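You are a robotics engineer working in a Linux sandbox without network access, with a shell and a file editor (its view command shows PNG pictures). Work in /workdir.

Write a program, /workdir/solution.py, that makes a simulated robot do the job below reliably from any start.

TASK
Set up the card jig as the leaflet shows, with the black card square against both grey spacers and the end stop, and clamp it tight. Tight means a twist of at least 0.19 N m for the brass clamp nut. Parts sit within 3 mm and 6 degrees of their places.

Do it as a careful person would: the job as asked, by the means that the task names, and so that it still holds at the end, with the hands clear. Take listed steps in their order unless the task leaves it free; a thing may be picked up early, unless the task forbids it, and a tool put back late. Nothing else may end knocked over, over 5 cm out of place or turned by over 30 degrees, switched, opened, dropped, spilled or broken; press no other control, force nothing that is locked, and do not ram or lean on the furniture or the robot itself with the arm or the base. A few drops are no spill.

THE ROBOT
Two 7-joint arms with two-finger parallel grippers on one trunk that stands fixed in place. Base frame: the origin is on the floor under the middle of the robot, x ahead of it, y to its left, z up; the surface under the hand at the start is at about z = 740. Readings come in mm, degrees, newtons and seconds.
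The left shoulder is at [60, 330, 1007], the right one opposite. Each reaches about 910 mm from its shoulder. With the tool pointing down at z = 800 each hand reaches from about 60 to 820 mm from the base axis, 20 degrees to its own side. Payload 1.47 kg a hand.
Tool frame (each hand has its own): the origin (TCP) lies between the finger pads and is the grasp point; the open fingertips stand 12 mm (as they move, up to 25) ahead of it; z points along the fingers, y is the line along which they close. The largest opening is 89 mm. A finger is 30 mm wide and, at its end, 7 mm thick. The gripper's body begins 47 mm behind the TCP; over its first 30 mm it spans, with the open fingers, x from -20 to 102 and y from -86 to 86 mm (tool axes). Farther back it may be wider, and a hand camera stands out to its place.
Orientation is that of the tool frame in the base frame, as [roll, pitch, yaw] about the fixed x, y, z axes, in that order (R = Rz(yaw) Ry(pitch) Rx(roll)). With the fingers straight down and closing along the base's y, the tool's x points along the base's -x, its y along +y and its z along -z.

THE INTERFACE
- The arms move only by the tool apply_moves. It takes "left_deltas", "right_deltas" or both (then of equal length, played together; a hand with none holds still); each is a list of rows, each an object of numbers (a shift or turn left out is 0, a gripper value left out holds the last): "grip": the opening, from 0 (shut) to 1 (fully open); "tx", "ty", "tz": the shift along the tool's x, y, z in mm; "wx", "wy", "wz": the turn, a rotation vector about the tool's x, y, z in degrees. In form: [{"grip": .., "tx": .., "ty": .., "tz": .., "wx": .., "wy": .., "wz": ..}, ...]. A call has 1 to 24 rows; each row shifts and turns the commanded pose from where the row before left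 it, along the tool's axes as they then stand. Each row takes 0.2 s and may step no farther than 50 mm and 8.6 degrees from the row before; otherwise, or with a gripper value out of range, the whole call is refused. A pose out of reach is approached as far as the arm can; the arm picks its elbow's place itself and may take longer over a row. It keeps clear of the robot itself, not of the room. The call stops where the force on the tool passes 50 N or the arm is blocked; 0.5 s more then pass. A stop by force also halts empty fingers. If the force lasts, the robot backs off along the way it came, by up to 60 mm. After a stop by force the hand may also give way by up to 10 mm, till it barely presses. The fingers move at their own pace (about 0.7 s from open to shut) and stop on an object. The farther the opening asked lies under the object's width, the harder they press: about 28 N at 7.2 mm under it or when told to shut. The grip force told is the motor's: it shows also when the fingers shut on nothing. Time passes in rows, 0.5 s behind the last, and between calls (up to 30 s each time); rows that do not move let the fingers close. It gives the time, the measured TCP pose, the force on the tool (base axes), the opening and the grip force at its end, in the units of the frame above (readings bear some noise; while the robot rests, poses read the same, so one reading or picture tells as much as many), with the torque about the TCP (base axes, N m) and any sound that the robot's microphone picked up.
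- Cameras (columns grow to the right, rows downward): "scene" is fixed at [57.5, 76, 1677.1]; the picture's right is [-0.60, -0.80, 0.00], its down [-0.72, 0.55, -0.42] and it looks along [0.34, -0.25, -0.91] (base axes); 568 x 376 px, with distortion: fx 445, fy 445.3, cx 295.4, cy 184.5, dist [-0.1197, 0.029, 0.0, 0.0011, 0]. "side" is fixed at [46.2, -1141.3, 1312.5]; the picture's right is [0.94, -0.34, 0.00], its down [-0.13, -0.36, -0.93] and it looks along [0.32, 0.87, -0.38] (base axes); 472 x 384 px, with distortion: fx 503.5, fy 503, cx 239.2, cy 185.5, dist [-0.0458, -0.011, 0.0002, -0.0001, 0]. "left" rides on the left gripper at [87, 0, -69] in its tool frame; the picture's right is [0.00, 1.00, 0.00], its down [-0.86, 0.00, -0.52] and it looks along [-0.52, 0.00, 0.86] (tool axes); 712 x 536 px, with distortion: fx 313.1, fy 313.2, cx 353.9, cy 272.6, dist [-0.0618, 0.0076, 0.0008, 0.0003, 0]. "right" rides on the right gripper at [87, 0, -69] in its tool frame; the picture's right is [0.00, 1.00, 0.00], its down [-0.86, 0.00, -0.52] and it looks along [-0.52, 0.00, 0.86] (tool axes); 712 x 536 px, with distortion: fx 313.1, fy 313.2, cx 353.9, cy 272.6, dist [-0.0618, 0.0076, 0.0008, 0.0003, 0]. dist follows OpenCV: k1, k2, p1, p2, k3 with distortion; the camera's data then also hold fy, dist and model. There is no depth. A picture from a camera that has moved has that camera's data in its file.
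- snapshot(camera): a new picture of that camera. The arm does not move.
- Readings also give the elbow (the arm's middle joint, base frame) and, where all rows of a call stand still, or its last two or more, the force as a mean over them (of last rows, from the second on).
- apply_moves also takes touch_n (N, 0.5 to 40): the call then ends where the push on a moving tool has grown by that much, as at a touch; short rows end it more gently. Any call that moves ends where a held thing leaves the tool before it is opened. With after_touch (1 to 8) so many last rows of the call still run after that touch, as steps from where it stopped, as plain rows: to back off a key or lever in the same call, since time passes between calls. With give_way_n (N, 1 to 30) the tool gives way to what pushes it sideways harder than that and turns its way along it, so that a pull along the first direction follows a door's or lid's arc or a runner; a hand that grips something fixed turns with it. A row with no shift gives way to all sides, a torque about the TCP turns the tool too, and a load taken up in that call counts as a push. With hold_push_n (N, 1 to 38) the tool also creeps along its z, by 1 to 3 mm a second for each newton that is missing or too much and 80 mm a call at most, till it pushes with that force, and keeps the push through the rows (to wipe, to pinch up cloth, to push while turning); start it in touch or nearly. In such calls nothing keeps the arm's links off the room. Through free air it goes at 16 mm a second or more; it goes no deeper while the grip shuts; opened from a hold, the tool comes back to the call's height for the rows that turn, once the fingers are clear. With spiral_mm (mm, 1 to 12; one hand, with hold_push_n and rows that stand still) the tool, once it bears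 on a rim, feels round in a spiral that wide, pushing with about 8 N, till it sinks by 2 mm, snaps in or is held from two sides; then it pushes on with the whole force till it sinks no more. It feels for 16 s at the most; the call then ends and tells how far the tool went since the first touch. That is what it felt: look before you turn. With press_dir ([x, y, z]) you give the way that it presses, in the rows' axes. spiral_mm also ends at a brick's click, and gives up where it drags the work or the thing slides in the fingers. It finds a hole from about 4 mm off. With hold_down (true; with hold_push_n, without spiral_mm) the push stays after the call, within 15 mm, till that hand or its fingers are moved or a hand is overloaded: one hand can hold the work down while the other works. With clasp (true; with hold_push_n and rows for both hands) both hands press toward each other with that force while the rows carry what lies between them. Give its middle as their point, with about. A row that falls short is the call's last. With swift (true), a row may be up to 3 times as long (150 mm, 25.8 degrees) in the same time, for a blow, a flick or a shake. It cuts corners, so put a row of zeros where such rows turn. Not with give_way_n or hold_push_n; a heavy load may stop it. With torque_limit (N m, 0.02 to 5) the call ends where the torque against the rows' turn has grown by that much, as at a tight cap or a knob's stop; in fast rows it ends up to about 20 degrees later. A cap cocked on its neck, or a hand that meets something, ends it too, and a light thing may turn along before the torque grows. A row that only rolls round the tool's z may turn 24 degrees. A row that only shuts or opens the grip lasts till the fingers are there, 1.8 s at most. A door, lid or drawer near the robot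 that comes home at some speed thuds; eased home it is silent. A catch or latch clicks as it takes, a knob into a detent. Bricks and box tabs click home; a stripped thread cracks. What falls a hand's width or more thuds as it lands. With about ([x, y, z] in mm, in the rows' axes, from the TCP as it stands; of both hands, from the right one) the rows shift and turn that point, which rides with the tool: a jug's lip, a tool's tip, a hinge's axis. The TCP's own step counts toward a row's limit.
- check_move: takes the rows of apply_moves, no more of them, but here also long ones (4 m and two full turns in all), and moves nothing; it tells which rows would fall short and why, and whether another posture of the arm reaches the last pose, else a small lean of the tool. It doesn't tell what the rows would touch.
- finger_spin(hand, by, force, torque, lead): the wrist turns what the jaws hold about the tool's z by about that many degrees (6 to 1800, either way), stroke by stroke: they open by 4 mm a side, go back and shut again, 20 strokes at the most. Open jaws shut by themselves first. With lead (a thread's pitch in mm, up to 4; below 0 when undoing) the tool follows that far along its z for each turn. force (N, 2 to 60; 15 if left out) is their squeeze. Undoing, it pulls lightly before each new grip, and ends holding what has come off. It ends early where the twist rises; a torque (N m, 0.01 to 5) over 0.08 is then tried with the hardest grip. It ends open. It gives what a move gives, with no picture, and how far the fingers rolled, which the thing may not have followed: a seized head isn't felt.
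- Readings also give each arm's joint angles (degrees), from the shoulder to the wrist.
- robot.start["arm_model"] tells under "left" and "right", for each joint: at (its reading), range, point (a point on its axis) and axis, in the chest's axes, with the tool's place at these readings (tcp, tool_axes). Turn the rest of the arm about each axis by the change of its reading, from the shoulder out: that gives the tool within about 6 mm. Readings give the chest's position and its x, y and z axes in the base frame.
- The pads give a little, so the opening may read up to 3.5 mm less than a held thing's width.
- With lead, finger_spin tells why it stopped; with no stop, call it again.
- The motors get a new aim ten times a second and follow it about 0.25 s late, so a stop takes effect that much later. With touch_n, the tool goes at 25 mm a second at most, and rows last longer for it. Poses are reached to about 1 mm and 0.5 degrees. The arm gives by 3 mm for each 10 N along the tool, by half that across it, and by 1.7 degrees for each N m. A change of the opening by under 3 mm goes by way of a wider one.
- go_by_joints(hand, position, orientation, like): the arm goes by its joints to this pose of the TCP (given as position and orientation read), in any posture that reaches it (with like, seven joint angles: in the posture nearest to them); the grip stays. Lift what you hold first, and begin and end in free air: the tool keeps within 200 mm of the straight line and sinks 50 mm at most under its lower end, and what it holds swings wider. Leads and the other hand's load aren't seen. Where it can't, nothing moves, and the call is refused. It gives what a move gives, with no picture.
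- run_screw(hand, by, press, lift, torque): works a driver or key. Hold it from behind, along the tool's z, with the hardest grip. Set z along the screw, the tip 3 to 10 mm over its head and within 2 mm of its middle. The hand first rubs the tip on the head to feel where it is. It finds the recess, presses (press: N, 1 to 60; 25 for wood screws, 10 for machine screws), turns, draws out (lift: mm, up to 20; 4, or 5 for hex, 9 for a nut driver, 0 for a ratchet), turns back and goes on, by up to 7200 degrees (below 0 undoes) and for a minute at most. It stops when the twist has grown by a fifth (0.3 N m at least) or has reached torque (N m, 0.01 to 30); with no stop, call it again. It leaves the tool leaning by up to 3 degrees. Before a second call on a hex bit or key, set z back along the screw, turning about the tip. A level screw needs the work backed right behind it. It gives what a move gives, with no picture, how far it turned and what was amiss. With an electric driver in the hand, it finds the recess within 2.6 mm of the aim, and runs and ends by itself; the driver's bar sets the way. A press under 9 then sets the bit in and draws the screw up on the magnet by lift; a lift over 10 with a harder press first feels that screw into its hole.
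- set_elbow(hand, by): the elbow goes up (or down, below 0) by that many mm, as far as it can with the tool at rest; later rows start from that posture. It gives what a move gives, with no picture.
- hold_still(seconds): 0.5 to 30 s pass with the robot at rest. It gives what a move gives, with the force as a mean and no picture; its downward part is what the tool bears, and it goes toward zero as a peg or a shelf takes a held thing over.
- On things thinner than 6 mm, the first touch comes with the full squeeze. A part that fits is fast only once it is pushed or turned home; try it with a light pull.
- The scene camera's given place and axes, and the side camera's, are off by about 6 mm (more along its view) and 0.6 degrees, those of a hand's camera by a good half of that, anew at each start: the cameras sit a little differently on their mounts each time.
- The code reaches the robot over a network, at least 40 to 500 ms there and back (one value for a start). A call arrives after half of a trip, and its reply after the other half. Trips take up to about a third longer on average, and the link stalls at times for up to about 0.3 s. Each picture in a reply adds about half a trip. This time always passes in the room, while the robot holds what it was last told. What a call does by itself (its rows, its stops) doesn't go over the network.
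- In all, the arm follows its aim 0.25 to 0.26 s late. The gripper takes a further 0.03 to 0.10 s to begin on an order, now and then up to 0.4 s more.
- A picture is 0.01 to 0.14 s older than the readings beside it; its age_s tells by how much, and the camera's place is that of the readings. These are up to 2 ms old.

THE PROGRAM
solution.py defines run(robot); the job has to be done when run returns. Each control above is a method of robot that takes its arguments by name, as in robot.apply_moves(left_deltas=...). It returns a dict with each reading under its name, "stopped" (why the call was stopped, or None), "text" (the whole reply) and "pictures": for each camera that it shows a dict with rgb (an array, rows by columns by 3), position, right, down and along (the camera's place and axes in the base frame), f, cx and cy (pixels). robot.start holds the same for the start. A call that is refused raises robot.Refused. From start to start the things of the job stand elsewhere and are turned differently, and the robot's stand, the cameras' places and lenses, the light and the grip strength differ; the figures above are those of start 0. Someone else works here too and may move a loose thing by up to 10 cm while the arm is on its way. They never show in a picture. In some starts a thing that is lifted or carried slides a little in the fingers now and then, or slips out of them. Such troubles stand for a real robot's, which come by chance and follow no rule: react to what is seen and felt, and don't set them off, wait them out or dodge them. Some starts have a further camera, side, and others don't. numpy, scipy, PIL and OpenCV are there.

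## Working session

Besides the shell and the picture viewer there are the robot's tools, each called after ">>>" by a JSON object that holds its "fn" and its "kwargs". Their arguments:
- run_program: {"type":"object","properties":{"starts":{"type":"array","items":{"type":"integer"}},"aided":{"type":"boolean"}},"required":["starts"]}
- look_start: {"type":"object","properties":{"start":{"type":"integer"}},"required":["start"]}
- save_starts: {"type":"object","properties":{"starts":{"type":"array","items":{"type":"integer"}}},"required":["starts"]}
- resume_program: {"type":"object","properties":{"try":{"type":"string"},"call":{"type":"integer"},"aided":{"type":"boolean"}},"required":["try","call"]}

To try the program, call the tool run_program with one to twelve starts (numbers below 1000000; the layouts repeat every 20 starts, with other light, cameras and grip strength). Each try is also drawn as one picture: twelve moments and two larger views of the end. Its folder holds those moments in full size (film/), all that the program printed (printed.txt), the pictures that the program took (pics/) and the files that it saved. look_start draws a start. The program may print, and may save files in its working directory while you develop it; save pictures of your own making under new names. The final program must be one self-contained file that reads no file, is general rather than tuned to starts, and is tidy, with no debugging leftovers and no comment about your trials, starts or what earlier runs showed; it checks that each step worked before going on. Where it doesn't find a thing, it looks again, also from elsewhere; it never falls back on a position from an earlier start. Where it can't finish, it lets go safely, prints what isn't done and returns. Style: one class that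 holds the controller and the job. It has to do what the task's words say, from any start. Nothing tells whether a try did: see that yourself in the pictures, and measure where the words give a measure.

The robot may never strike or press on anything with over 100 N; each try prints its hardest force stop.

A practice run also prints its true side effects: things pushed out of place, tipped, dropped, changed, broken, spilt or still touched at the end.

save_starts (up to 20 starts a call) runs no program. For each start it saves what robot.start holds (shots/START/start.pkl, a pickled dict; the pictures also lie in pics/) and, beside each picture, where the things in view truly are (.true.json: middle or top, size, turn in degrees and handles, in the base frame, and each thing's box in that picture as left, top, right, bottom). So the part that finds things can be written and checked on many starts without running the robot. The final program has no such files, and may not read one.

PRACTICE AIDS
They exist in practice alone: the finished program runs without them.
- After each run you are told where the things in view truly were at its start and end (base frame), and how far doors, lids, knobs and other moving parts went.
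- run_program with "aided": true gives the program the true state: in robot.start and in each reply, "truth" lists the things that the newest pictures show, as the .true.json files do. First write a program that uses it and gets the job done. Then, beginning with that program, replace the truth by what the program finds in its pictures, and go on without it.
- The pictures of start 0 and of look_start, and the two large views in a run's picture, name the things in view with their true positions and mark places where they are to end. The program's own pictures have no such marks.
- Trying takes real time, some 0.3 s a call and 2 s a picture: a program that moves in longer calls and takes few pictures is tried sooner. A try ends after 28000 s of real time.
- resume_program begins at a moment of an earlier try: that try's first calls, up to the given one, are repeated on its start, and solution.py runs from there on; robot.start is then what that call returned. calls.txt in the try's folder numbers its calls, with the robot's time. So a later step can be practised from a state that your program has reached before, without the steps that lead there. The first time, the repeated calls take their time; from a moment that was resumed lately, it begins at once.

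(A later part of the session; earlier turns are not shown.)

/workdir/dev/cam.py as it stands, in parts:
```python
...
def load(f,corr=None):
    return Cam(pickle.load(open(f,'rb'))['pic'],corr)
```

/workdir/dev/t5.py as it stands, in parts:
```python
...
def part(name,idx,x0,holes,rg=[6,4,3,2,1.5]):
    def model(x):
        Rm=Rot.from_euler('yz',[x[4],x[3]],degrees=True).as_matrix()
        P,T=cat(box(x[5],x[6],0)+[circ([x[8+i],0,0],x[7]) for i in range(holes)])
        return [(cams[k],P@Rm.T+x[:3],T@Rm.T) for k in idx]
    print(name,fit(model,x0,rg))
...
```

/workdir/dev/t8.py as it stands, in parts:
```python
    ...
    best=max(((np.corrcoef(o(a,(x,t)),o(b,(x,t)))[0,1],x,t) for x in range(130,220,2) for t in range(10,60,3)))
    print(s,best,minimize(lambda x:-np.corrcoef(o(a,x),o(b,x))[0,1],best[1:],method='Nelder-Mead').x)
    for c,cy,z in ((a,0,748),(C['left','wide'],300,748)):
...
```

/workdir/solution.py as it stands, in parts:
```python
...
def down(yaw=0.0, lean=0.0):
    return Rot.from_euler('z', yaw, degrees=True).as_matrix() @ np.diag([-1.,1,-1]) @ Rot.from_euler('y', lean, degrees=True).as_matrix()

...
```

View /workdir/dev/a.png

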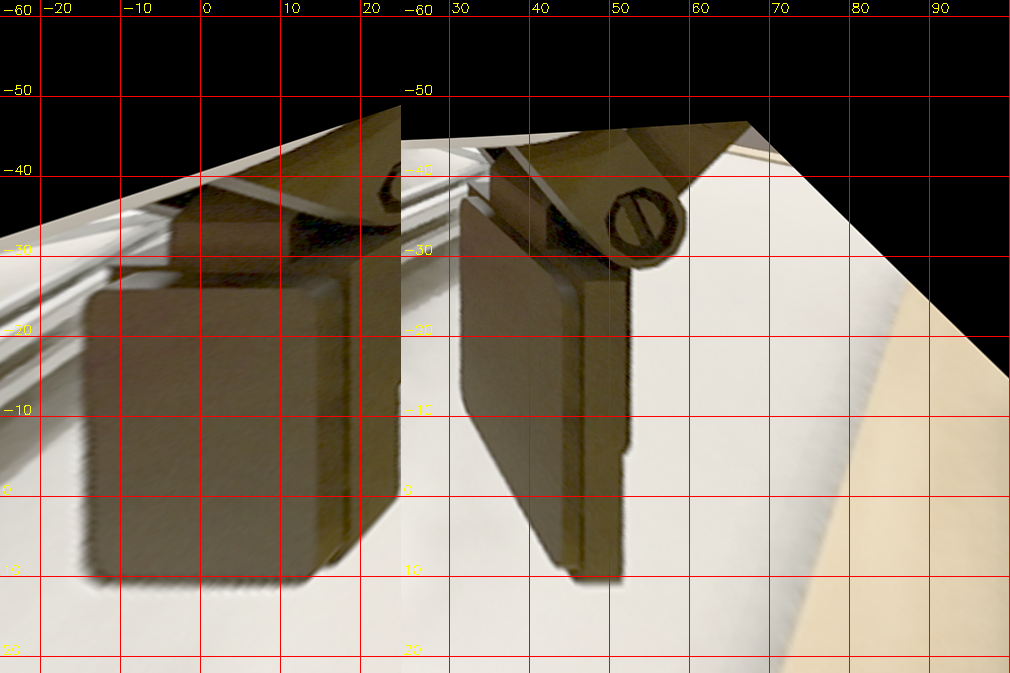

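```bash
cd /workdir
mkdir -p src; cat > src/a_geometry.py <<'E'
"""Set up the card jig: riser, two spacers, end stop, card, toe clamp and brass nut.

Lengths are in mm and angles in degrees. Poses are 4 x 4 matrices. Unless said otherwise they are
in the jig frame: the origin is the middle of the plate's top, x runs toward the end stop, y toward
the spacers and z up. Each arm measures that frame, and its camera's mount, for itself.
"""
from itertools import product
from types import SimpleNamespace

import cv2
import numpy as np
from scipy.optimize import least_squares, minimize
from scipy.spatial.transform import Rotation


# ---------------------------------------------------------------------------------- poses

def pose(at=(0, 0, 0), yaw=0.0, pitch=0.0, roll=0.0):
    matrix = np.eye(4)
    matrix[:3, :3] = Rotation.from_euler('xyz', [roll, pitch, yaw], degrees=True).as_matrix()
    matrix[:3, 3] = at
    return matrix


def nudge(step):
    """The pose that shifts by step[:3] and turns by the rotation vector step[3:]."""
    matrix = np.eye(4)
    matrix[:3, :3] = cv2.Rodrigues(np.radians(np.asarray(step[3:6], float)))[0]
    matrix[:3, 3] = step[:3]
    return matrix


def step_of(matrix):
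    """The inverse of nudge."""
    return np.r_[matrix[:3, 3], Rotation.from_matrix(matrix[:3, :3]).as_rotvec(degrees=True)]


def apply(matrix, points):
    return np.asarray(points, float) @ matrix[:3, :3].T + matrix[:3, 3]


def raised(matrix, height):
    return pose((0, 0, height)) @ matrix


def downward(at, yaw=0.0, lean=0.0):
    """A tool pose with the fingers down. At yaw 0 the camera is on the robot's side, and a
    positive lean lifts the camera."""
    return pose(at, yaw) @ pose(pitch=180 + lean)


def heading(tool):
    """The yaw of a tool pose, as downward takes it."""
    return np.degrees(np.arctan2(-tool[0, 1], tool[1, 1]))


def tilt(matrix):
    """The angle between a pose's z axis and the vertical."""
    return np.degrees(np.arccos(min(1.0, abs(matrix[2, 2]))))


def wrap(angle):
    return (angle + 180.0) % 360.0 - 180.0


inverse = np.linalg.inv
norm = np.linalg.norm


# ---------------------------------------------------------------------------------- shapes

def block(low, high, is_round=False):
    """A solid between two corners: a box, or an upright cylinder."""
    low, high = np.array(low, float), np.array(high, float)
    return pose((low + high) / 2), (high - low) / 2, is_round


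def placed(matrix, solids):
    return [(matrix @ frame, half, is_round) for frame, half, is_round in solids]


def clearance(points, solids):
    """The least distance from the points to the solids; negative inside one."""
    least = np.inf
    for frame, half, is_round in solids:
        local = (points - frame[:3, 3]) @ frame[:3, :3]
        out = np.abs(local) - half
        if is_round:
            out = np.c_[np.hypot(local[:, 0], local[:, 1]) - half[0], out[:, 2]]
        least = min(least, (norm(np.maximum(out, 0), axis=1) + np.minimum(out.max(1), 0)).min())
    return least


def hidden(points, eye, solids):
    """Which points one of the solids, taken as a box, hides from the eye."""
    behind = np.zeros(len(points), bool)
    for frame, half, _ in solids:
        start = (eye - frame[:3, 3]) @ frame[:3, :3]
        way = (points - eye) @ frame[:3, :3] + 1e-9
        first, second = (-half - start) / way, (half - start) / way
        enter, leave = np.minimum(first, second).max(1), np.maximum(first, second).min(1)
        behind |= (enter < leave) & (enter < 1) & (leave > 0)
    return behind


def edge(start, end, one, other, crease=True, margin=1.5):
    """Samples of an edge, as rows of: point, direction, the normals of its two faces, and whether
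    it shows also where it is not part of the outline."""
    start, end = np.array(start, float), np.array(end, float)
    length = norm(end - start)
    if length < 2 * margin + 1:
        spots = [0.5]
    else:
        spots = np.linspace(margin, length - margin, max(2, int(length / 2.5))) / length
    return [np.r_[start + s * (end - start), (end - start) / length, one, other, crease] for s in spots]


def circle(radius, sides, x=0.0, y=0.0):
    angles = np.arange(sides) * 2 * np.pi / sides
    return np.c_[x + radius * np.cos(angles), y + radius * np.sin(angles)]


def rectangle(length, width):
    return np.array([(-1, -1), (1, -1), (1, 1), (-1, 1)]) * (length / 2, width / 2)


def prism(outline, height, crease=True, margin=1.5):
    """The edges of an upright prism over an anticlockwise outline."""
    outline = np.array(outline, float)
    sides = np.roll(outline, -1, axis=0) - outline
    normals = np.c_[sides[:, 1], -sides[:, 0], 0 * sides[:, 0]] / norm(sides, axis=1)[:, None]
    rows = []
    for i, (corner, side) in enumerate(zip(outline, sides)):
        for up in (1, -1):
            z = up * height / 2
            rows += edge((*corner, z), (*(corner + side), z), (0, 0, up), normals[i], crease, margin)
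        rows += edge((*corner, -height / 2), (*corner, height / 2), normals[i - 1], normals[i],
                     crease and len(outline) < 12)
    return np.array(rows)


def bores(places, radius, bottom, top):
    """The edges at both ends of upright holes along the x axis."""
    rows = []
    for x, (z, up) in product(places, ((top, 1), (bottom, -1))):
        ring = circle(radius, 16, x)
        for start, end in zip(ring, np.roll(ring, -1, axis=0)):
            rows += edge((*start, z), (*end, z), (0, 0, up), (0, 0, up))
    return np.array(rows).reshape(-1, 13)


def on_side(edges):
    """The edges of a prism, turned so that its outline stands in the x-z plane."""
    turn = pose(roll=90)[:3, :3]
    return np.c_[(edges[:, :12].reshape(-1, 3) @ turn.T).reshape(-1, 12), edges[:, 12]]


def make_part(name, size, colour, holes, depths, bore=3.5, is_round=False, body=None, solids=None):
    """A loose part. Its frame is in its middle, with x along it and z along its holes. depths says
    how far below its top the fingertips may hold it, the best first."""
    length, width, height = size
    half = np.array(size) / 2
    if body is None:
        body = prism(circle(width / 2, 36) if is_round else rectangle(length, width), height)
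    underside = -half[2] if solids is None else solids[0][0][2, 3] - solids[0][1][2]
    return SimpleNamespace(
        name=name, size=np.array(size, float), colour=colour, holes=holes, bore=bore, depths=depths,
        is_round=is_round, symmetric=solids is None, solids=solids or [block(-half, half, is_round)],
        edges=np.vstack([body, bores(holes, bore, underside, half[2])]))


RISER = make_part('riser block', (72, 48, 12), 'blue', (-20, 20), (8, 6))
SPACER = make_part('grey spacer', (29, 29, 16), 'grey', (0,), (10, 7), is_round=True)
STOP = make_part('end stop', (48, 18, 20), 'white', (-14, 14), (10, 6.5))
CARD = make_part('black card', (85.8, 54, 0.8), 'black', (), (3.5,),
                 body=prism(rectangle(85.8, 54), 0.8, crease=False, margin=4))
CLAMP = make_part(
    'toe clamp', (68.6, 22, 21), 'yellow', (-3.4, 20.6), (10, 8, 6),
    body=on_side(prism([(-34.3, 2.5), (26.3, 2.5), (26.3, -10.5), (34.3, -10.5), (34.3, 10.5),
                        (-34.3, 10.5)], 22)),
    solids=[block((-34.3, -11, 2.5), (34.3, 11, 10.5)), block((26.3, -11, -10.5), (34.3, 11, 10.5))])
NUT = make_part('brass nut', (23.6, 23.6, 14), 'brass', (0,), (9, 7), bore=3.0, is_round=True)


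# ---------------------------------------------------------------------------------- the jig

PLATE_SIZE = (135.0, 165.0)
BOARD_TOP, TABLE_TOP = -12.0, -20.0
PLATE_HEIGHT = 760.0        # about how high the plate's top is above the floor
PINS = ((17.5, 7.5, 8), (-22.5, 7.5, 8), (25.5, 49.3, 12), (-30.5, 49.3, 12), (49.7, 21.5, 14),
        (49.7, -6.5, 14), (-2.5, -42.5, 34), (-2.5, -66.5, 23))     # x, y, height
PIN_SOLIDS = [block((x - 3, y - 3, 0), (x + 3, y + 3, height), True) for x, y, height in PINS]
FIXTURES = PIN_SOLIDS + [
    block((-122, -210, -60), (600, 900, TABLE_TOP)),
    block((-107.5, -199, -60), (92.5, 191, BOARD_TOP)),
    block((-107.5, 206, -60), (92.5, 646, BOARD_TOP)),      # the neighbouring board
    block((-67.5, -82.5, -60), (67.5, 82.5, 0)),
    block((39, -131, -60), (56, -121, 1)),                  # the clamp's two rests
    block((39, -165, -60), (56, -155, 1)),
    block((9, 128, -60), (73, 164, -0.5))]                  # the card's rest


def make_step(part, at, yaw, pin_top):
    """A step of the leaflet. rise is how far above its seat the part meets the top of its pins."""
    underside = at[2] + part.solids[0][0][2, 3] - part.solids[0][1][2]
    return SimpleNamespace(part=part, seat=pose(at, yaw), rise=pin_top - underside)


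STEPS = [make_step(RISER, (-2.5, 7.5, 6), 0, 8),
         make_step(SPACER, (25.5, 49.3, 8), 0, 12),
         make_step(SPACER, (-30.5, 49.3, 8), 0, 12),
         make_step(STOP, (49.7, 7.5, 10), 90, 14),
         make_step(CARD, (-2.0, 8.0, 12.4), 0, 20),
         make_step(CLAMP, (-2.5, -45.9, 10.5), -90, 34),
         make_step(NUT, (-2.5, -42.5, 28), 0, 34)]


# ---------------------------------------------------------------------------------- the robot

SIDE = {'left': 1, 'right': -1}
FULL_OPENING = 89.0
CAMERA_MOUNT = pose((86.8, 0, -69.6), 90, 0, -31.15)


def fingertip(opening):
    """How far the fingertips stand ahead of the tool's origin; they swing forward as they shut."""
    return -30.0 + np.sqrt(55.0 ** 2 - (opening / 2 - 8.9) ** 2)


def hand_solids(opening):
    """The fingers and the gripper's body as the hand camera sees them, in the tool frame."""
    half, tip = opening / 2, fingertip(opening)
    solids = [block((-40, -90, -80), (22, 90, -43))]
    for inner, outer, end in ((half - 1, half + 10, tip + 1.5), (half - 1, half + 45, tip - 36)):
        solids += [block((-17, inner, -60), (17, outer, end)), block((-17, -outer, -60), (17, -inner, end))]
    return solids


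def hand_points(narrow, wide):
    """Points on the fingers, as they move between two openings, and on the hand above them."""
    points = []
    for opening in (narrow, wide):
        half, tip = opening / 2, fingertip(opening)
        points += product(np.linspace(-15, 15, 7), (half + 1, half + 4.5, half + 8.3), tip - np.array([0, 7, 14, 25]))
        points += product((-15, 0, 15), (half + 15,), (tip - 40,))
        points += product((-20, 20), (half + 42,), (-47, -77))
    points += product((50, 104), (0, 25), (-47, -95))
    points += [(x, y, z) for x, y in circle(48, 8) for z in (-100, -170, -250)]
    points = np.array(points, float)
    return np.vstack([points, points * (1, -1, 1)])

E
cat > src/b_vision.py <<'E'

# ---------------------------------------------------------------------------------- pictures

def make_view(picture, camera, blind=()):
    """A picture with its camera's pose. blind lists the solids that stand in the camera's way."""
    image = cv2.GaussianBlur(picture['rgb'].astype(np.float32), (0, 0), 0.6)
    return SimpleNamespace(
        image=image, camera=camera, blind=list(blind), dist=np.array(picture['dist'], float),
        focal=np.array([picture['f'], picture['fy']]), centre=np.array([picture['cx'], picture['cy']]))


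def project(view, points):
    local = (points - view.camera[:3, 3]) @ view.camera[:3, :3]
    x, y = np.moveaxis(local[..., :2] / np.maximum(local[..., 2:], 1e-3), -1, 0)
    k1, k2, p1, p2, k3 = view.dist
    r2 = np.minimum(x * x + y * y, 3.0)
    radial = 1 + r2 * (k1 + r2 * (k2 + r2 * k3))
    bent = np.stack([x * radial + 2 * p1 * x * y + p2 * (r2 + 2 * x * x),
                     y * radial + 2 * p2 * x * y + p1 * (r2 + 2 * y * y)], -1)
    return bent * view.focal + view.centre


def sample(view, pixels):
    pixels = np.clip(pixels, -10, 5000).astype(np.float32)
    return cv2.remap(view.image, pixels[..., 0], pixels[..., 1], cv2.INTER_CUBIC, borderMode=cv2.BORDER_REPLICATE)


def in_sight(view, points):
    flat = points.reshape(-1, 3)
    pixels = project(view, flat)
    inside = ((pixels > 4) & (pixels < np.array(view.image.shape[1::-1]) - 5)).all(1)
    return (inside & ~hidden(flat, view.camera[:3, 3], view.blind)).reshape(points.shape[:-1])


def find_edges(view, points, directions, reach):
    """Search the picture across model edges, up to reach pixels to each side. Gives the pixels of
    the edges found, their normals and their contrast."""
    pixels = project(view, points)
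    along = project(view, points + 0.1 * directions) - pixels
    along /= norm(along, axis=1, keepdims=True) + 1e-9
    normals = along[:, ::-1] * (-1, 1)
    offsets = np.arange(-reach - 1, reach + 1.01, 0.5)
    lines = pixels[:, None] + offsets[:, None] * normals[:, None]
    profile = sum(sample(view, lines + shift * along[:, None]) for shift in (-1, 0, 1)) / 3
    change = profile[:, 2:] - profile[:, :-2]
    contrast = norm(2 * change - change.mean(-1, keepdims=True), axis=-1)
    before, middle, after = contrast[:, :-2], contrast[:, 1:-1], contrast[:, 2:]
    peaks = np.sqrt(middle) * ((middle > before) & (middle >= after)) * np.exp(-0.5 * (offsets[2:-2] / reach) ** 2)
    best = np.arange(len(pixels)), peaks.argmax(1)
    curve = np.minimum(before[best] - 2 * middle[best] + after[best], -1e-6)
    offset = offsets[2:-2][best[1]] + 0.25 * np.clip((before[best] - after[best]) / curve, -1, 1)
    return pixels + offset[:, None] * normals, normals, middle[best] * (peaks[best] > 0)


def showing(part, matrix, view):
    """The rows of the part's edges that the view shows."""
    edges = part.edges
    eye = apply(inverse(matrix), view.camera[:3, 3])
    sight = eye - edges[:, :3]
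    one, other = (sight * edges[:, 6:9]).sum(1) > 0, (sight * edges[:, 9:12]).sum(1) > 0
    edges = edges[(one != other) | (one & (edges[:, 12] > 0))]
    if not part.symmetric:
        edges = edges[~hidden(edges[:, :3], eye, [(frame, half - 0.3, False) for frame, half, _ in part.solids])]
    return edges[in_sight(view, apply(matrix, edges[:, :3]))]


def fit_part(part, guess, views, spread, reaches=(6, 4, 2.5, 1.5), axes=None):
    """Fit the part's edges to the views. spread says how far the pose may be expected to lie from
    the guess, as shifts along and turns about the given axes (those of the views' frame if none).
    Gives the pose and the share of the part's edges that the pictures bear out."""
    pivot = pose(guess[:3, 3])
    if axes is not None:
        pivot[:3, :3] = axes[:3, :3]
    rest = inverse(pivot) @ guess
    step, prior, support = np.zeros(6), 1 / np.array(spread, float) ** 2, 0.0
    for reach in reaches:
        matrix = pivot @ nudge(step) @ rest
        matches, count = [], 0
        for view in views:
            edges = showing(part, matrix, view)
            count += len(edges)
            if len(edges):
                pixels, normals, contrast = find_edges(
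                    view, apply(matrix, edges[:, :3]), edges[:, 3:6] @ matrix[:3, :3].T, reach)
                good = contrast > EDGE_CONTRAST
                matches.append((view, edges[good, :3], pixels[good], normals[good]))
        if sum(len(match[1]) for match in matches) < 15:
            return guess, 0.0

        def misses(trial):
            moved = pivot @ nudge(trial) @ rest
            return np.concatenate([((project(view, apply(moved, points)) - pixels) * normals).sum(1)
                                   for view, points, pixels, normals in matches])

        for _ in range(4):
            miss = misses(step)
            slope = np.stack([(misses(step + 0.01 * unit) - miss) / 0.01 for unit in np.eye(6)], 1)
            weight = 1 / (1 + (miss / max(0.4, reach / 4)) ** 2)
            step -= np.linalg.solve((slope.T * weight) @ slope + np.diag(prior),
                                    (slope.T * weight) @ miss + prior * step)
        support = np.sum(np.abs(misses(step)) < 0.8) / count
    return pivot @ nudge(step) @ rest, support


EDGE_CONTRAST = 5.0


def plate_outline(eye):
    """Points and directions along those sides of the plate whose top edge stands against the board."""
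    corners = np.c_[rectangle(*PLATE_SIZE), np.full(4, -0.8)]
    rows = []
    for start, end in zip(corners, np.roll(corners, -1, axis=0)):
        if np.cross(end - start, eye - start)[2] > -1000:
            rows += edge(start, end, (0, 0, 1), (0, 0, 1), margin=6)[::2]
    return np.array(rows)[:, :3], np.array(rows)[:, 3:6]


def woodiness(view, jig):
    """The view with an image that is zero on the grey plate, however it is lit, and high on wood."""
    spots = apply(jig, [(x, y, 0) for x in range(-55, 56, 5) for y in range(-70, 71, 5)])
    colours = sample(view, project(view, spots[in_sight(view, spots)])[None])[0]
    ratio = np.median(colours[:, 0] / np.maximum(colours[:, 2], 1))
    warm = view.image[..., 0] - ratio * view.image[..., 2]
    return SimpleNamespace(**{**vars(view), 'image': np.dstack([warm] * 3)})


def calibrate(views, jig):
    """Fit the hand camera's place on its mount and the plate's pose to views of the plate from
    several sides. Gives the correction to the mount, the plate's pose and the share of the plate's
    edges that the pictures bear out."""
    views = [woodiness(view, jig) for view in views]
    cameras = [view.camera for view in views]
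    spread = np.array([4, 4, 6, 0.5, 0.5, 0.5, 30, 30, 2, 10, 0.5])
    values = np.zeros(11)       # the mount's shift and turn, the plate's shift and yaw, the edges' bias

    def arrange(trial):
        for view, camera in zip(views, cameras):
            view.camera = camera @ nudge(trial[:6])
        return jig @ pose(trial[6:9], trial[9])

    for reach in (16, 10, 6, 3, 2):
        plate, matches, count = arrange(values), [], 0
        for view in views:
            points, directions = plate_outline(apply(inverse(plate), view.camera[:3, 3]))
            seen = in_sight(view, apply(plate, points))
            pixels, normals, contrast = find_edges(view, apply(plate, points), directions @ plate[:3, :3].T, reach)
            good = seen & (contrast > EDGE_CONTRAST)
            matches.append((view, points[good], pixels[good], normals[good]))
            count += seen.sum()

        def misses(trial):
            moved = arrange(trial)
            return np.concatenate([((project(view, apply(moved, points)) - pixels) * normals).sum(1) + trial[10]
                                   for view, points, pixels, normals in matches] + [trial / spread])

        values = least_squares(misses, values, loss='cauchy', f_scale=max(0.4, reach / 5)).x
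    return nudge(values[:6]), arrange(values), np.sum(np.abs(misses(values)[:-11]) < 1) / max(count, 1)


def leaflet_frame(foot, lean, yaw):
    """The leaflet's frame: x points out of its back, z up along it."""
    return pose((foot, 0, TABLE_TOP), yaw) @ pose(pitch=lean)


def find_leaflet(one, other):
    """Find the leaflet's plane as the one on which two views show the same print. Gives its frame
    and how well they agree."""
    grid = np.array([[(0, y, z) for y in range(-130, 131, 2)] for z in range(12, 80, 2)], float)

    def agreement(values):
        points = apply(leaflet_frame(*values), grid)
        both = in_sight(one, points) & in_sight(other, points)
        if both.sum() < 500:
            return 0.0
        prints = [cv2.GaussianBlur(sample(view, project(view, points)).mean(-1), (0, 0), 1)[both]
                  for view in (one, other)]
        return np.nan_to_num(np.corrcoef(*prints)[0, 1])

    start = max(((foot, 32.0, 0.0) for foot in range(110, 260, 4)), key=agreement)
    simplex = np.vstack([start, start + np.diag([4.0, 3.0, 2.0])])
    best = minimize(lambda values: -agreement(values), start, method='Nelder-Mead',
                    options={'initial_simplex': simplex, 'xatol': 0.2, 'fatol': 1e-3})
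    return leaflet_frame(*best.x), -best.fun

E
cat > dev/t10.py <<'E'
import sys,pickle,time; 
exec(open('../src/a_geometry.py').read()); exec(open('../src/b_vision.py').read())
np.set_printoptions(suppress=True,precision=2,linewidth=150)
PN={'end stop':STOP,'toe clamp':CLAMP,'brass clamp nut':NUT,'riser block':RISER,'metal card':CARD}
for run in sys.argv[1:]:
  D=pickle.load(open(run+'/data.pkl','rb')); P0=D['P']
  for hand in ('right','left'):
    def mk(e,mount=CAMERA_MOUNT,jig=np.eye(4)):
        r=e['read']; o=r[hand+'_orientation']; T=inverse(jig)@pose(r[hand+'_position'],o[2],o[1],o[0])
        return make_view(e['pic'],T@mount,placed(T,hand_solids(r[hand+'_width'])))
    E={e['name']:e for e in D['log'] if e['hand']==hand}
    t=time.time()
    m,jig,s=calibrate([mk(E[f'cal{i}']) for i in range(5)],pose((P0[0]+4,P0[1]-5,760),2))
    print(run[-7:],hand,step_of(m),step_of(jig)-[*P0,760,0,0,0],round(s,2),round(time.time()-t,2))
    M=CAMERA_MOUNT@m
    t=time.time(); L,a=find_leaflet(mk(E['wide'],M,jig),mk(E['cal1'],M,jig)); print('  leaflet',step_of(L),a,round(time.time()-t,2))
    for n in E:
        if n.startswith('top '):
            k=n[4:]; part=PN.get(k,SPACER); tr=D['T'][k]
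            g=inverse(jig)@pose(tr['centre'],tr['yaw']+(90 if part in(RISER,CARD) else 0),-tr['tilt'] if tr['tilt']<45 else 0,0 if tr['tilt']<45 else -90)
            if part is CLAMP and tr['tilt']>45: g=g@pose(roll=180)
            V=[mk(E[n],M,jig),mk(E['hover '+k],M,jig)]
            t=time.time()
            for vs in (V,V[:1],V[1:]):
                T,s=fit_part(part,g,vs,[10,10,5,5,5,10]); print('  ',k,len(vs),step_of(T@inverse(g))[3:],T[:3,3]-g[:3,3],'z',T[2,3].round(2),round(s,2),round(time.time()-t,2))
E
cd dev; python t10.py ../runs/004_start0 ../runs/004_start12
```

```text
_start0 right [ 1.32 -0.8  -2.69 -0.22 -0.32  0.  ] [-0.05  0.47  0.58  0.    0.   -0.02] 1.0 0.66
  leaflet [177.95   0.   -20.    -0.01  32.97   0.02] 0.968826463748689 1.27
   end stop 2 [-0.54  0.18 -0.23] [-0.09 -0.32  0.  ] z -2.57 0.96 0.08
   end stop 1 [ 0.24 -0.84 -0.21] [ 0.12 -0.11 -0.52] z -3.1 1.0 0.12
   end stop 1 [ 0.14 -0.39 -0.04] [ 0.53 -0.8  -1.17] z -3.74 0.98 0.17
   toe clamp 2 [-0.76 -0.4   0.11] [ 0.36 -0.25 -0.71] z -16.28 0.92 0.08
   toe clamp 1 [0.23 0.3  0.27] [ 0.27 -0.05 -0.59] z -16.16 1.0 0.13
   toe clamp 1 [-1.98 -1.43 -0.33] [ 0.86 -0.7  -1.47] z -17.05 0.96 0.18
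   brass clamp nut 2 [-0.44  0.53 -2.08] [-2.69  3.15  3.6 ] z -1.98 0.43 0.07
   brass clamp nut 1 [ 0.  0. -0.] [0. 0. 0.] z -5.58 0.0 0.07
   brass clamp nut 1 [-0.44  0.53 -2.08] [-2.69  3.15  3.6 ] z -1.98 0.86 0.11
_start0 left [-0.63 -0.33 -6.17  0.3  -0.16 -0.07] [-0.1   0.47  0.39  0.    0.   -0.01] 1.0 0.8
  leaflet [179.78   0.   -20.     0.12  29.38  -0.47] 0.974996218453492 1.25
   riser block 2 [ 0.36 -0.19 -0.01] [ 0.23  0.15 -0.38] z -6.77 0.97 0.08
   riser block 1 [ 0.12 -0.07 -0.03] [ 0.16  0.14 -0.41] z -6.8 0.98 0.13
   riser block 1 [ 0.86 -0.62 -0.1 ] [ 0.6   0.39 -0.99] z -7.38 0.96 0.17
   grey spacer6 2 [ 0.51 -1.64 -0.58] [ 0.17  0.04 -0.99] z -13.37 0.72 0.07
   grey spacer6 1 [1.32 0.38 4.23] [-0.02 -0.14 -3.63] z -16.02 0.74 0.11
   grey spacer6 1 [ 0.65 -1.5   1.62] [ 0.25  0.11 -1.13] z -13.52 0.91 0.15
   grey spacer4 2 [ 1.05 -1.4  -0.75] [-0.68  0.02  0.58] z -11.81 0.83 0.07
   grey spacer4 1 [-5.36  5.42 -0.52] [-1.66 -0.78  2.71] z -9.68 0.73 0.11
   grey spacer4 1 [ 0.63 -1.36  2.41] [ 0.11  0.64 -0.99] z -13.38 0.92 0.15
   metal card 2 [-0.96  0.18  0.04] [0.11 0.23 0.19] z -0.2 0.99 0.07
   metal card 1 [-1.18 -0.51 -0.05] [-0.06  0.13 -0.52] z -0.91 1.0 0.12
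   metal card 1 [ 0.02 -0.52 -0.04] [ 0.57  0.56 -0.79] z -1.18 0.98 0.16
start12 right [-1.89  2.07 -1.75 -0.17 -0.04 -0.17] [0.01 0.34 0.22 0.   0.   0.17] 1.0 0.66
  leaflet [156.1    0.   -20.     0.24  31.81  -0.85] 0.9627188281620569 0.93
   end stop 2 [-0.22 -0.1  -0.  ] [ 0.04  0.08 -0.15] z -2.37 0.95 0.04
   end stop 1 [-0.15  0.32  0.06] [-0.06  0.12 -0.4 ] z -2.62 1.0 0.07
   end stop 1 [-0.66 -0.21 -0.12] [ 0.54 -0.27 -1.04] z -3.27 0.94 0.1
   toe clamp 2 [-0.47 -0.44 -0.35] [-0.49  0.55  0.29] z -8.93 0.87 0.05
   toe clamp 1 [-0.67  0.11 -0.42] [-0.59  0.27 -0.37] z -9.59 0.86 0.08
   toe clamp 1 [-1.06 -0.2  -0.71] [-0.37  0.65  0.3 ] z -8.92 0.92 0.11
   brass clamp nut 2 [ 1.44 -3.02  4.47] [-0.07  0.15  0.6 ] z -12.63 0.75 0.04
   brass clamp nut 1 [ 6.38 -1.7   0.05] [-0.08  1.05 -0.31] z -13.53 0.87 0.06
   brass clamp nut 1 [-3.71 -5.82 -0.02] [ 2.25 -1.39 -2.61] z -15.84 0.67 0.09
start12 left [0.48 0.06 3.71 0.09 0.02 0.43] [0.09 0.41 0.   0.   0.   0.05] 1.0 0.53
  leaflet [159.68   0.   -20.     0.29  27.72  -1.17] 0.9571158110855473 1.35
   riser block 2 [-0.03  0.86  0.45] [ 0.12 -0.25 -0.69] z -6.69 0.99 0.08
   riser block 1 [-0.08  0.44  0.53] [ 0.04 -0.32 -1.23] z -7.24 1.0 0.13
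   riser block 1 [0.3  0.05 0.54] [ 0.63  0.01 -1.53] z -7.53 0.98 0.18
   grey spacer9 2 [ 0.13 -0.57  0.58] [ 0.09 -0.7  -0.14] z -12.14 0.8 0.07
   grey spacer9 1 [ 0.55 -0.49 -1.12] [ 0.09 -0.88  0.1 ] z -11.9 0.91 0.11
   grey spacer9 1 [-1.17  1.86 -2.18] [ 1.66  0.38 -2.58] z -14.59 0.89 0.15
   grey spacer7 2 [ 0.86 -0.95  2.99] [ 0.08 -0.19  0.11] z -11.89 0.85 0.07
   grey spacer7 1 [ 1.2  -0.37  5.92] [ 0.66 -0.23 -2.32] z -14.32 0.85 0.11
   grey spacer7 1 [ 1.14 -1.17  3.4 ] [ 1.28  0.66 -1.93] z -13.93 0.9 0.15
   metal card 2 [-0.43  0.44  0.05] [ 0.02 -0.24  0.04] z 0.04 0.95 0.05
   metal card 1 [ 0.51 -0.27  0.06] [-0.08 -0.51 -0.61] z -0.62 1.0 0.07
   metal card 1 [-0.21 -0.17 -0.05] [ 0.29  0.24 -0.78] z -0.78 0.97 0.09
```

```bash
cd /workdir; cat > src/d_job.py <<'E'

# ---------------------------------------------------------------------------------- the job

class Unfinished(Exception):
    pass


class CardJig:
    """The controller of both arms, and the job."""

    def __init__(self, robot):
        self.robot = robot
        self.state = robot.start
        self.jig = {}                                           # the plate's pose, as each arm reads it
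        self.mount = {hand: CAMERA_MOUNT for hand in SIDE}
        self.calibrated = set()
        self.active = None                                      # the hand that is over the bench
        self.leaflet = []
        self.loose = []                                         # (part, pose) as last seen
        self.seated = []

    # ------------------------------------------------------------------ moving

    def tool(self, hand):
        roll, pitch, yaw = self.state[hand + '_orientation']
        return inverse(self.jig[hand]) @ pose(self.state[hand + '_position'], yaw, pitch, roll)

    def opening(self, hand):
        return self.state[hand + '_width']

    def shoulder(self, hand):
        return apply(inverse(self.jig[hand]), (60, 330 * SIDE[hand], 1007))

    def bearing(self, hand, point):
        x, y, _ = point - self.shoulder(hand)
        return np.degrees(np.arctan2(y, x))

    def wrist_turn(self, hand, tool):
        """Where the last joint stands in its range of one turn. At both ends of that range the
        camera points at the arm's own shoulder; the elbow can make up for some 25 degrees more."""
        return SIDE[hand] * (heading(tool) - self.bearing(hand, tool[:3, 3])) % 360

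    def stretch(self, hand, tool):
        """The distance from shoulder to wrist; the straight arm spans 649 mm."""
        wrist = apply(tool, (0, 0, -247)) - self.shoulder(hand)
        along = wrist @ tool[:3, 2]
        return np.hypot(along, norm(wrist - along * tool[:3, 2]) - 76)

    def turn_toward(self, hand, start, goal):
        """The turn about the vertical from start to goal that the wrist can make."""
        joint = self.state[hand + '_joint angles'][6] + 180
        now = joint + wrap(self.wrist_turn(hand, start) - joint)
        ends = self.wrist_turn(hand, goal) + np.array([-360, 0, 360])
        end = min(ends[(ends > -20) & (ends < 380)], key=lambda value: abs(value - now))
        swing = wrap(self.bearing(hand, goal[:3, 3]) - self.bearing(hand, start[:3, 3]))
        return SIDE[hand] * (end - now) + swing

    def send(self, hand, rows, **options):
        """Play rows; False if the robot stopped them."""
        for first in range(0, len(rows), 24):
            self.state = self.robot.apply_moves(**{hand + '_deltas': rows[first:first + 24]}, **options)
            if self.state['stopped']:
                return False
        return True

    def move(self, hand, goal, opening=None, pace=35.0, **options):
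        """Go straight to a pose, by pace mm a row; False if the robot stopped on the way."""
        start = self.tool(hand)
        turn = self.turn_toward(hand, start, goal)
        shift = goal[:3, 3] - start[:3, 3]
        swing = step_of(inverse(start) @ pose(yaw=-turn) @ goal)[3:]
        count = int(max(norm(shift) / pace, (abs(turn) + norm(swing)) / 8.0)) + 1
        rows, last = [], start
        for share in np.arange(1, count + 1) / count:
            here = pose(yaw=share * turn) @ start @ nudge(np.r_[0, 0, 0, share * swing])
            here[:3, 3] = start[:3, 3] + share * shift
            rows.append(dict(zip(('tx', 'ty', 'tz', 'wx', 'wy', 'wz'), step_of(inverse(last) @ here).tolist())))
            last = here
        if opening is not None:
            rows[0]['grip'] = min(1.0, float(opening) / FULL_OPENING)
        return self.send(hand, rows, **options)

    def shift(self, hand, by, **options):
        return self.move(hand, pose(by) @ self.tool(hand), **options)

    def settle(self, hand, goal, within=0.5):
        """Correct what a move has left of sideways error."""
        for _ in range(5):
            error = goal[:3, 3] - self.tool(hand)[:3, 3]
            if norm(error[:2]) < within and abs(error[2]) < 1.5:
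                return
            self.shift(hand, 0.7 * error)

    def grip(self, hand, opening):
        self.send(hand, [{'grip': float(np.clip(opening / FULL_OPENING, 0, 1))}])

    def travel(self, hand, goal, opening=None, height=85.0, pace=35.0):
        """Go to a pose over the things on the bench; False if the robot stopped on the way."""
        self.take_over(hand)
        start = self.tool(hand)
        if abs(self.turn_toward(hand, start, goal)) > 100 and max(start[0, 3], goal[0, 3]) > 40:
            height += 40            # the camera may swing past the leaflet, which leans back
        ways = [raised(way, max(0.0, height - way[2, 3])) for way in (start, goal)]
        if start[2, 3] < height - 3 and not self.move(hand, ways[0], pace=pace):
            return False
        if not self.move(hand, ways[1], opening, pace):
            return False
        return goal[2, 3] >= height or self.move(hand, goal, pace=min(pace, 15.0), touch_n=8)

    def park(self, hand):
        start = self.tool(hand)
        self.move(hand, raised(start, max(0.0, 110 - start[2, 3])))
        side = SIDE[hand]
        plate = self.jig[hand][:3, 3]
        spot = apply(inverse(self.jig[hand]), (330, side * max(330, 370 + side * plate[1]), plate[2] + 290))
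        self.move(hand, downward(spot, self.bearing(hand, spot) + side * 40), pace=45)

    def take_over(self, hand):
        """Clear the bench for this hand."""
        if self.active != hand:
            self.park('left' if hand == 'right' else 'right')
            self.active = hand

    # ------------------------------------------------------------------ looking

    def look(self, hand):
        picture = self.robot.snapshot(camera=hand)['pictures'][hand]
        tool = self.tool(hand)
        return make_view(picture, tool @ self.mount[hand], placed(tool, hand_solids(self.opening(hand))))

    def look_at(self, hand, point, distance, turn=25.0, lean=12.0):
        """Picture a point from above, with the wrist at the given place in its range."""
        point = np.array(point, float)
        bearing = self.bearing(hand, point)
        sight = np.array([-np.sin(np.radians(22)), 0, np.cos(np.radians(22))])
        about = downward((0, 0, 0), bearing + SIDE[hand] * turn, lean) @ pose(-CAMERA_MOUNT[:3, 3] - distance * sight)
        for toward_shoulder in range(0, 45, 4):
            goal = pose(point, bearing) @ pose(pitch=-toward_shoulder) @ pose(yaw=-bearing) @ about
            if self.stretch(hand, goal) < 625:
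                break
        self.travel(hand, goal, FULL_OPENING)
        self.state = self.robot.hold_still(seconds=0.5)
        return self.look(hand)

    def calibrate(self, hand):
        """Measure the plate and the camera's mount with this hand, and the leaflet if not yet known."""
        for _ in range(2):
            views = [self.look_at(hand, (x, 0, 0), distance, turn, lean) for x, distance, turn, lean in (
                (30, 270, 30, 15), (0, 170, 35, -8), (0, 175, 100, 5), (0, 200, 160, 25))]
            correction, plate, support = calibrate(views, np.eye(4))
            if support > 0.8:
                break
        else:
            raise Unfinished('the plate could not be measured')
        self.mount[hand] = self.mount[hand] @ correction
        self.jig[hand] = self.jig[hand] @ plate
        for view in views:
            view.camera = inverse(plate) @ view.camera @ correction
            view.blind = placed(inverse(plate), view.blind)
        for other in set(SIDE) - self.calibrated:
            self.jig[other] = self.jig[hand]
        self.calibrated.add(hand)
        if not self.leaflet:
            frame, agreement = find_leaflet(views[0], views[1])
            if agreement < 0.7:
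                frame = leaflet_frame(135, 30, 0)
            self.leaflet = placed(frame, [block((-4, -215, -10), (200, 210, 320))])
        self.scan(views[0])

    def ready(self, hand):
        if hand not in self.calibrated:
            self.calibrate(hand)
        return hand

    def nearer_hand(self, point):
        distances = {hand: norm(self.shoulder(hand) - point) - 60 * (hand == self.active) for hand in SIDE}
        return min(distances, key=distances.get)

    def wanted(self):
        """The kinds of parts that are still to be fitted."""
        return list({step.part.name: step.part for step in STEPS[len(self.seated):]}.values())

    def scan(self, view):
        """Bring the list of loose parts up to date with a view; gives those that it shows."""
        found = [(part, matrix) for part in self.wanted() for matrix in self.spot(part, view)]
        self.loose = found + [
            (part, matrix) for part, matrix in self.loose
            if not in_sight(view, apply(matrix, np.c_[rectangle(*part.size[:2] + 10), np.zeros(4)])).all()
            and not any(part is other and norm(matrix[:3, 3] - place[:3, 3]) < 20 for other, place in found)]
        return found

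    def locate(self, part):
        """Find a loose part of this kind in a fresh close view. Gives its pose and that view."""
        posts = [(25, -20), (70, 290), (0, -140), (0, 140), (110, 420), (110, 150), (110, -100), (-70, 0)]
        for _ in range(len(posts) + 6):
            known = [matrix for other, matrix in self.loose if other is part]
            if known:
                point = min((matrix[:3, 3] for matrix in known), key=norm)
                view = self.look_at(self.ready(self.nearer_hand(point)), point, 185)
                close = [matrix for other, matrix in self.scan(view)
                         if other is part and norm(matrix[:2, 3] - point[:2]) < 60]
                if close:
                    return min(close, key=lambda matrix: norm(matrix[:3, 3] - point)), view
            elif posts:
                point = np.array([*posts.pop(0), BOARD_TOP])
                self.scan(self.look_at(self.ready(self.nearer_hand(point)), point, 280))
        raise Unfinished(f'the {part.name} was not found')

    # ------------------------------------------------------------------ planning a hold

    def obstacles(self, matrix=None):
        """All known solids but the loose part at the given pose."""
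        things = self.seated + [(part, place) for part, place in self.loose
                                if matrix is None or norm(place[:3, 3] - matrix[:3, 3]) > 8]
        return FIXTURES + self.leaflet + [solid for part, place in things for solid in placed(place, part.solids)]

    def effort(self, hand, tool, points, solids):
        """How awkward a pose is for the hand; 100 or more if it is out of reach or touches something."""
        stretch, gap = self.stretch(hand, tool), clearance(apply(tool, points), solids)
        cost = 0.5 * max(0.0, stretch - 615) + 100 * (stretch > 642)
        cost += 3 * max(0.0, 4 - gap) + 100 * (gap < 1)
        cost += 0.15 * max(0.0, abs(self.wrist_turn(hand, tool) - 180) - 165)
        return cost + 2 * (1 - np.cos(np.radians(heading(tool))))

    def holds(self, part):
        """The ways to hold an upright part: its pose in the tool frame, its width between the pads,
        and what speaks against that hold."""
        length, width, height = part.size
        turns = range(0, 360, 15) if part.is_round else (0, 180, 90, 270) if part in (RISER, STOP) else (0, 180)
        for turn, (rank, depth), lean in product(turns, enumerate(part.depths), (0, -8, 8, -16, 16)):
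            across = width if part.is_round or turn % 180 == 0 else length
            for aside in (0, -9, 9) if across < length and part is not CARD else (0,):
                tool = pose(yaw=turn) @ downward((aside, 0, height / 2 - depth), 0, lean)
                tool = tool @ pose((0, 0, -fingertip(across)))
                yield inverse(tool), across, 4 * rank + 0.7 * abs(lean) + 0.5 * abs(aside) + 3 * (across > width)

    def plan(self, part, matrix, target):
        """The easiest way to take the part from matrix and to put it at target."""
        here, there = self.obstacles(matrix), self.obstacles(matrix)
        turns = range(0, 360, 15) if part.is_round else (0, 180) if part.symmetric else (0,)
        takes = []
        for held, across, cost in self.holds(part):
            for hand, room in product(SIDE, (7, 3.5)):
                tool = matrix @ inverse(held)
                if self.stretch(hand, tool) < 660:
                    points = hand_points(across, min(across + 2 * room, FULL_OPENING))
                    total = cost + 3 * (room < 7) + (hand != self.active) + self.effort(hand, tool, points, here)
                    takes.append((total, hand, held, across, room))
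        best = SimpleNamespace(cost=np.inf)
        for total, hand, held, across, room in sorted(takes, key=lambda take: take[0]):
            if total >= best.cost:
                break
            points = hand_points(across, across + 5)
            for turn in turns:
                seat = target @ pose(yaw=turn)
                cost = total + self.effort(hand, seat @ inverse(held), points, there)
                if cost < best.cost:
                    best = SimpleNamespace(cost=cost, hand=hand, held=held, across=across, room=room, seat=seat)
        return best

    # ------------------------------------------------------------------ taking and fitting a part

    def holding(self, plan):
        return plan.across - 5 < self.opening(plan.hand) < plan.across + 3

    def take(self, part, matrix, far_view, plan):
        """Look once more from just above, then grip the part and lift it; False if that failed."""
        hand = self.ready(plan.hand)
        self.travel(hand, matrix @ inverse(plan.held) @ pose((0, 0, -32)), plan.across + 2 * plan.room)
        view = self.look(hand)
        matrix, _ = fit_part(part, matrix, [far_view, view], (5, 5, 4, 4, 4, 5))
        matrix, support = rested(part, matrix, [view])
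        self.note('last look', part.name, step_of(matrix), support)
        if support < 0.6:
            return False
        tool = matrix @ inverse(plan.held)
        above = tool @ pose((0, 0, -14))
        self.move(hand, above, pace=8, touch_n=6)
        self.settle(hand, above, 0.8)
        if self.move(hand, tool, pace=3, touch_n=5):
            plan.held = inverse(self.tool(hand)) @ matrix
            plan.held[1, 3] = 0
            self.grip(hand, 0)
            if self.holding(plan):
                self.loose = [(other, place) for other, place in self.loose if norm(place[:3, 3] - matrix[:3, 3]) > 8]
                self.draw_clear(hand, part, matrix)
                return True
            self.grip(hand, plan.across + 2 * plan.room)
        self.shift(hand, (0, 0, 40), pace=15)
        return False

    def draw_clear(self, hand, part, matrix):
        """Slide a gripped part out from under the card's overhang, so that lifting it leaves the card."""
        for other, card in self.loose:
            if other is CARD and part is not CARD:
                outline = apply(inverse(card) @ matrix, part.edges[:, :3])
                under = outline[(np.abs(outline[:, :2]) < CARD.size[:2] / 2 + 3).all(1) & (outline[:, 2] < 3)]
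                if len(under):
                    depths = CARD.size[:2] / 2 + 6 - np.abs(under[:, :2]).min(0)
                    axis = depths.argmin()
                    away = card[:3, axis] * np.sign(under[:, axis].mean())
                    self.shift(hand, (*(away[:2] * depths[axis]), 0.5), pace=3, touch_n=15)

    def measure_hold(self, part, plan):
        """See how the part sits in the fingers; False if it is not seen there."""
        view = self.look(plan.hand)
        tool = self.tool(plan.hand)
        matrix, support = fit_part(part, tool @ plan.held, [view], (3, 1, 0.7, 0.3, 1.5, 0.3), axes=tool)
        self.note('in hand', part.name, step_of(inverse(tool) @ matrix @ inverse(plan.held)), support)
        if support < 0.6:
            return False
        plan.held = inverse(tool) @ matrix
        return True

    def fit_on_pins(self, step, plan):
        hand = plan.hand
        goal = plan.seat @ inverse(plan.held)
        self.travel(hand, raised(goal, step.rise + 9), height=goal[2, 3] + 44, pace=22)
        self.measure_hold(step.part, plan)
        goal = plan.seat @ inverse(plan.held)
        self.move(hand, raised(goal, step.rise + 5), pace=3)
        self.move(hand, raised(goal, step.rise + 2), pace=3)
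        self.settle(hand, raised(goal, step.rise + 2), 0.4)
        self.note('above', self.tool(hand)[:3, 3] - goal[:3, 3])
        self.shift(hand, (0, 0, goal[2, 3] - self.tool(hand)[2, 3] - 2), pace=1.5, touch_n=5)
        self.note('down', self.tool(hand)[:3, 3] - goal[:3, 3])
        return goal

    def let_go(self, plan):
        self.grip(plan.hand, plan.across + 5)
        self.shift(plan.hand, (0, 0, 35), pace=10)

    def check(self, step, hand, seat):
        view = self.look(hand)
        matrix, support = fit_part(step.part, seat, [view], (4, 4, 0.5, 0.5, 0.5, 4))
        self.note('check', step.part.name, step_of(inverse(seat) @ matrix), matrix[:3, 3] - step.seat[:3, 3], support)

    def do_step(self, step):
        part = step.part
        target = pose((-1.5, -5.5, 3.3)) @ step.seat if part is CARD else step.seat
        for _ in range(4):
            matrix, view = self.locate(part)
            plan = self.plan(part, matrix, target)
            self.note('plan', part.name, plan.hand, plan.cost, plan.across, plan.room, step_of(plan.held),
                      heading(matrix @ inverse(plan.held)), heading(plan.seat @ inverse(plan.held)))
            if self.take(part, matrix, view, plan):
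                break
        else:
            raise Unfinished('no')
        hand = plan.hand
        if part is CARD:
            goal = plan.seat @ inverse(plan.held)
            self.travel(hand, raised(goal, 12), height=goal[2, 3] + 30, pace=22)
            self.measure_hold(part, plan)
            goal = plan.seat @ inverse(plan.held)
            self.move(hand, raised(goal, 5), pace=3)
            self.settle(hand, raised(goal, 5), 0.4)
            self.shift(hand, (0, 0, -8), pace=1, touch_n=2.5)
            self.note('down', self.tool(hand)[:3, 3] - goal[:3, 3])
            self.grip(hand, plan.across + 4)
            self.shift(hand, (0, 0, 14), pace=5)
            self.grip(hand, FULL_OPENING)
            self.check(step, hand, pose((0, 0, -3.3)) @ plan.seat)
            yaw = heading(goal)
            start = downward((-3.5, -27.5 + 44.4, 8 + fingertip(89)), 180 * round(yaw / 180))
            self.move(hand, raised(start, 14)); self.settle(hand, raised(start, 14))
            self.move(hand, start, pace=2, touch_n=4)
            self.note('start push', self.tool(hand)[:3, 3] - start[:3, 3])
            self.shift(hand, (0, 12, 0), pace=0.8, touch_n=3)
            self.note('pushed', self.tool(hand)[:3, 3] - start[:3, 3])
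            self.check(step, hand, plan.seat @ pose((0, 0, -3.3)) if 0 else step.seat)
            self.shift(hand, (5, 0, 0), pace=1)
            self.note('dragged', self.tool(hand)[:3, 3] - start[:3, 3])
            self.shift(hand, (0, -5, 0), pace=1)
            self.shift(hand, (0, 0, 35), pace=10)
            self.check(step, hand, step.seat)
        elif part is NUT:
            self.fit_on_pins(step, plan)
            for _ in range(5):
                self.state = self.robot.finger_spin(hand=hand, by=1800, lead=1.0, torque=0.28)
                self.note('spin', self.tool(hand)[:3, 3], {k: v for k, v in self.state.items() if not k.startswith(('left', 'right', 'chest', 'truth', 'text'))})
                self.look(hand)
                if self.state['stopped']:
                    break
            self.shift(hand, (0, 0, 35), pace=10)
            self.check(step, hand, step.seat)
        else:
            self.fit_on_pins(step, plan)
            self.let_go(plan)
            self.check(step, hand, plan.seat)
        self.seated.append((part, step.seat))

    def run(self):
        self.find_plate()
        self.ready('right')
        for step in STEPS:
            self.do_step(step)
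        self.park(self.active)


def run(robot):
    CardJig(robot).run()
E
cat >> src/b_vision.py <<'E'

def rested(part, matrix, views):
    """Refit a loose part. One that lies about level on the table, the board or the plate is taken
    to lie exactly so. Gives what fit_part gives."""
    axis = np.abs(matrix[2, :3]).argmax()
    up = matrix[:3, axis] * np.sign(matrix[2, axis])
    foot = matrix[2, 3] - part.size[axis] / 2
    level = min((TABLE_TOP, BOARD_TOP, 0.0), key=lambda height: abs(height - foot))
    if up[2] < np.cos(np.radians(7 if part.is_round else 2.5)) or abs(level - foot) > 3:
        return fit_part(part, matrix, views, (3, 3, 0.1, 0.2, 0.2, 3), (4, 2.5, 1.5))
    flat = nudge(np.r_[0, 0, 0, np.degrees(np.cross(up, (0, 0, 1)))]) @ matrix
    flat[:3, 3] = matrix[:3, 3] + (0, 0, level - foot)
    return fit_part(part, flat, views, (3, 3, 0.01, 0.01, 0.01, 3), (4, 2.5, 1.5))

E
cat > dev/hook_log.py <<'E'

# ---- dev logging
import pickle as _pk
np.set_printoptions(suppress=True, precision=2, linewidth=200)
def _note(self, *a):
    h = self.active or 'right'
    print(f"[{self.state['time_s']:.0f}]", *[round(float(x), 2) if isinstance(x, (float, np.floating)) else x for x in a],
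          '| F', self.state[h + '_contact_force'], 'w', self.state[h + '_width'])
CardJig.note = _note
_LOG = []; _TRUTH = []
class _Spy:
    def __init__(s, r): s._r = r; s.n = 0; s.start = r.start; s.Refused = r.Refused; s.truth = r.start.get('truth')
    def __getattr__(s, k):
        f = getattr(s._r, k)
        def g(**kw):
            r = f(**kw); s.n += 1
            if k == 'snapshot': s.truth = r.get('truth'); s.pic = r['pictures'][kw['camera']]
            else:
                extra = {a: b for a, b in r.items() if not a.startswith(('left', 'right', 'chest', 'truth', 'text', 'time', 'pictures')) and b}
                extra.update({a: b for a, b in r.items() if 'short' in a})
                if extra: print(f'   call {s.n} {k}', extra)
            return r
        return g
_look = CardJig.look
def _look2(self, hand):
    v = _look(self, hand)
    import inspect
    _LOG.append(dict(hand=hand, call=self.robot.n, by=[f.function for f in inspect.stack()[1:4]], pic=self.robot.pic, truth=self.robot.truth, tool=self.tool(hand), jig=self.jig[hand].copy(),
                     mount=self.mount[hand].copy(), w=self.opening(hand), cal=hand in self.calibrated, nseated=len(self.seated)))
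    return v
CardJig.look = _look2
def run(robot):
    job = CardJig(_Spy(robot))
    try: job.run()
    finally: _pk.dump(dict(log=_LOG, jig=job.jig, mount=job.mount, leaflet=job.leaflet), open('log.pkl', 'wb'))
E
cat > dev/hook_aid.py <<'E'

_PN = {'end stop': STOP, 'toe clamp': CLAMP, 'brass clamp nut': NUT, 'riser block': RISER, 'metal card': CARD, 'grey spacer': SPACER}
def _true_pose(part, t):
    if part is CLAMP: return pose(t['centre'], t['yaw'], -t['tilt'] if t['tilt'] < 45 else 0, 90 if t['tilt'] > 45 else 0)
    return pose(t['centre'], t['yaw'] + (90 if part in (RISER, CARD) else 0))
def _spot(self, part, view):
    out = []
    for t in self.robot.truth:
        if _PN.get(t['name']) is part and t['centre'][2] > 744:
            g = inverse(self.jig[self.active]) @ _true_pose(part, t)
            if not in_sight(view, g[None, :3, 3]).all() or any(p is part and norm(g[:3, 3] - s[:3, 3]) < 8 for p, s in self.seated): continue
            m, s = fit_part(part, g, [view], (2, 2, 1, 8, 8, 3))
            out.append(rested(part, m, [view])[0])
    return out
CardJig.spot = _spot
def _find_plate(self):
    card = [t for t in self.robot.truth if t['name'] == 'metal card' and t['centre'][2] > 750][0]['centre']
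    self.jig = {h: pose((card[0] - 41, card[1] - 146, 760)) for h in SIDE}
CardJig.find_plate = _find_plate
E
cat > dev/build.sh <<'E'
#!/bin/sh
cd /workdir; cat src/*.py > solution.py; for h in "$@"; do cat dev/hook_$h.py >> solution.py; done; python -m py_compile solution.py
E
chmod +x dev/build.sh; dev/build.sh log aid
```

```text
(no output)
```

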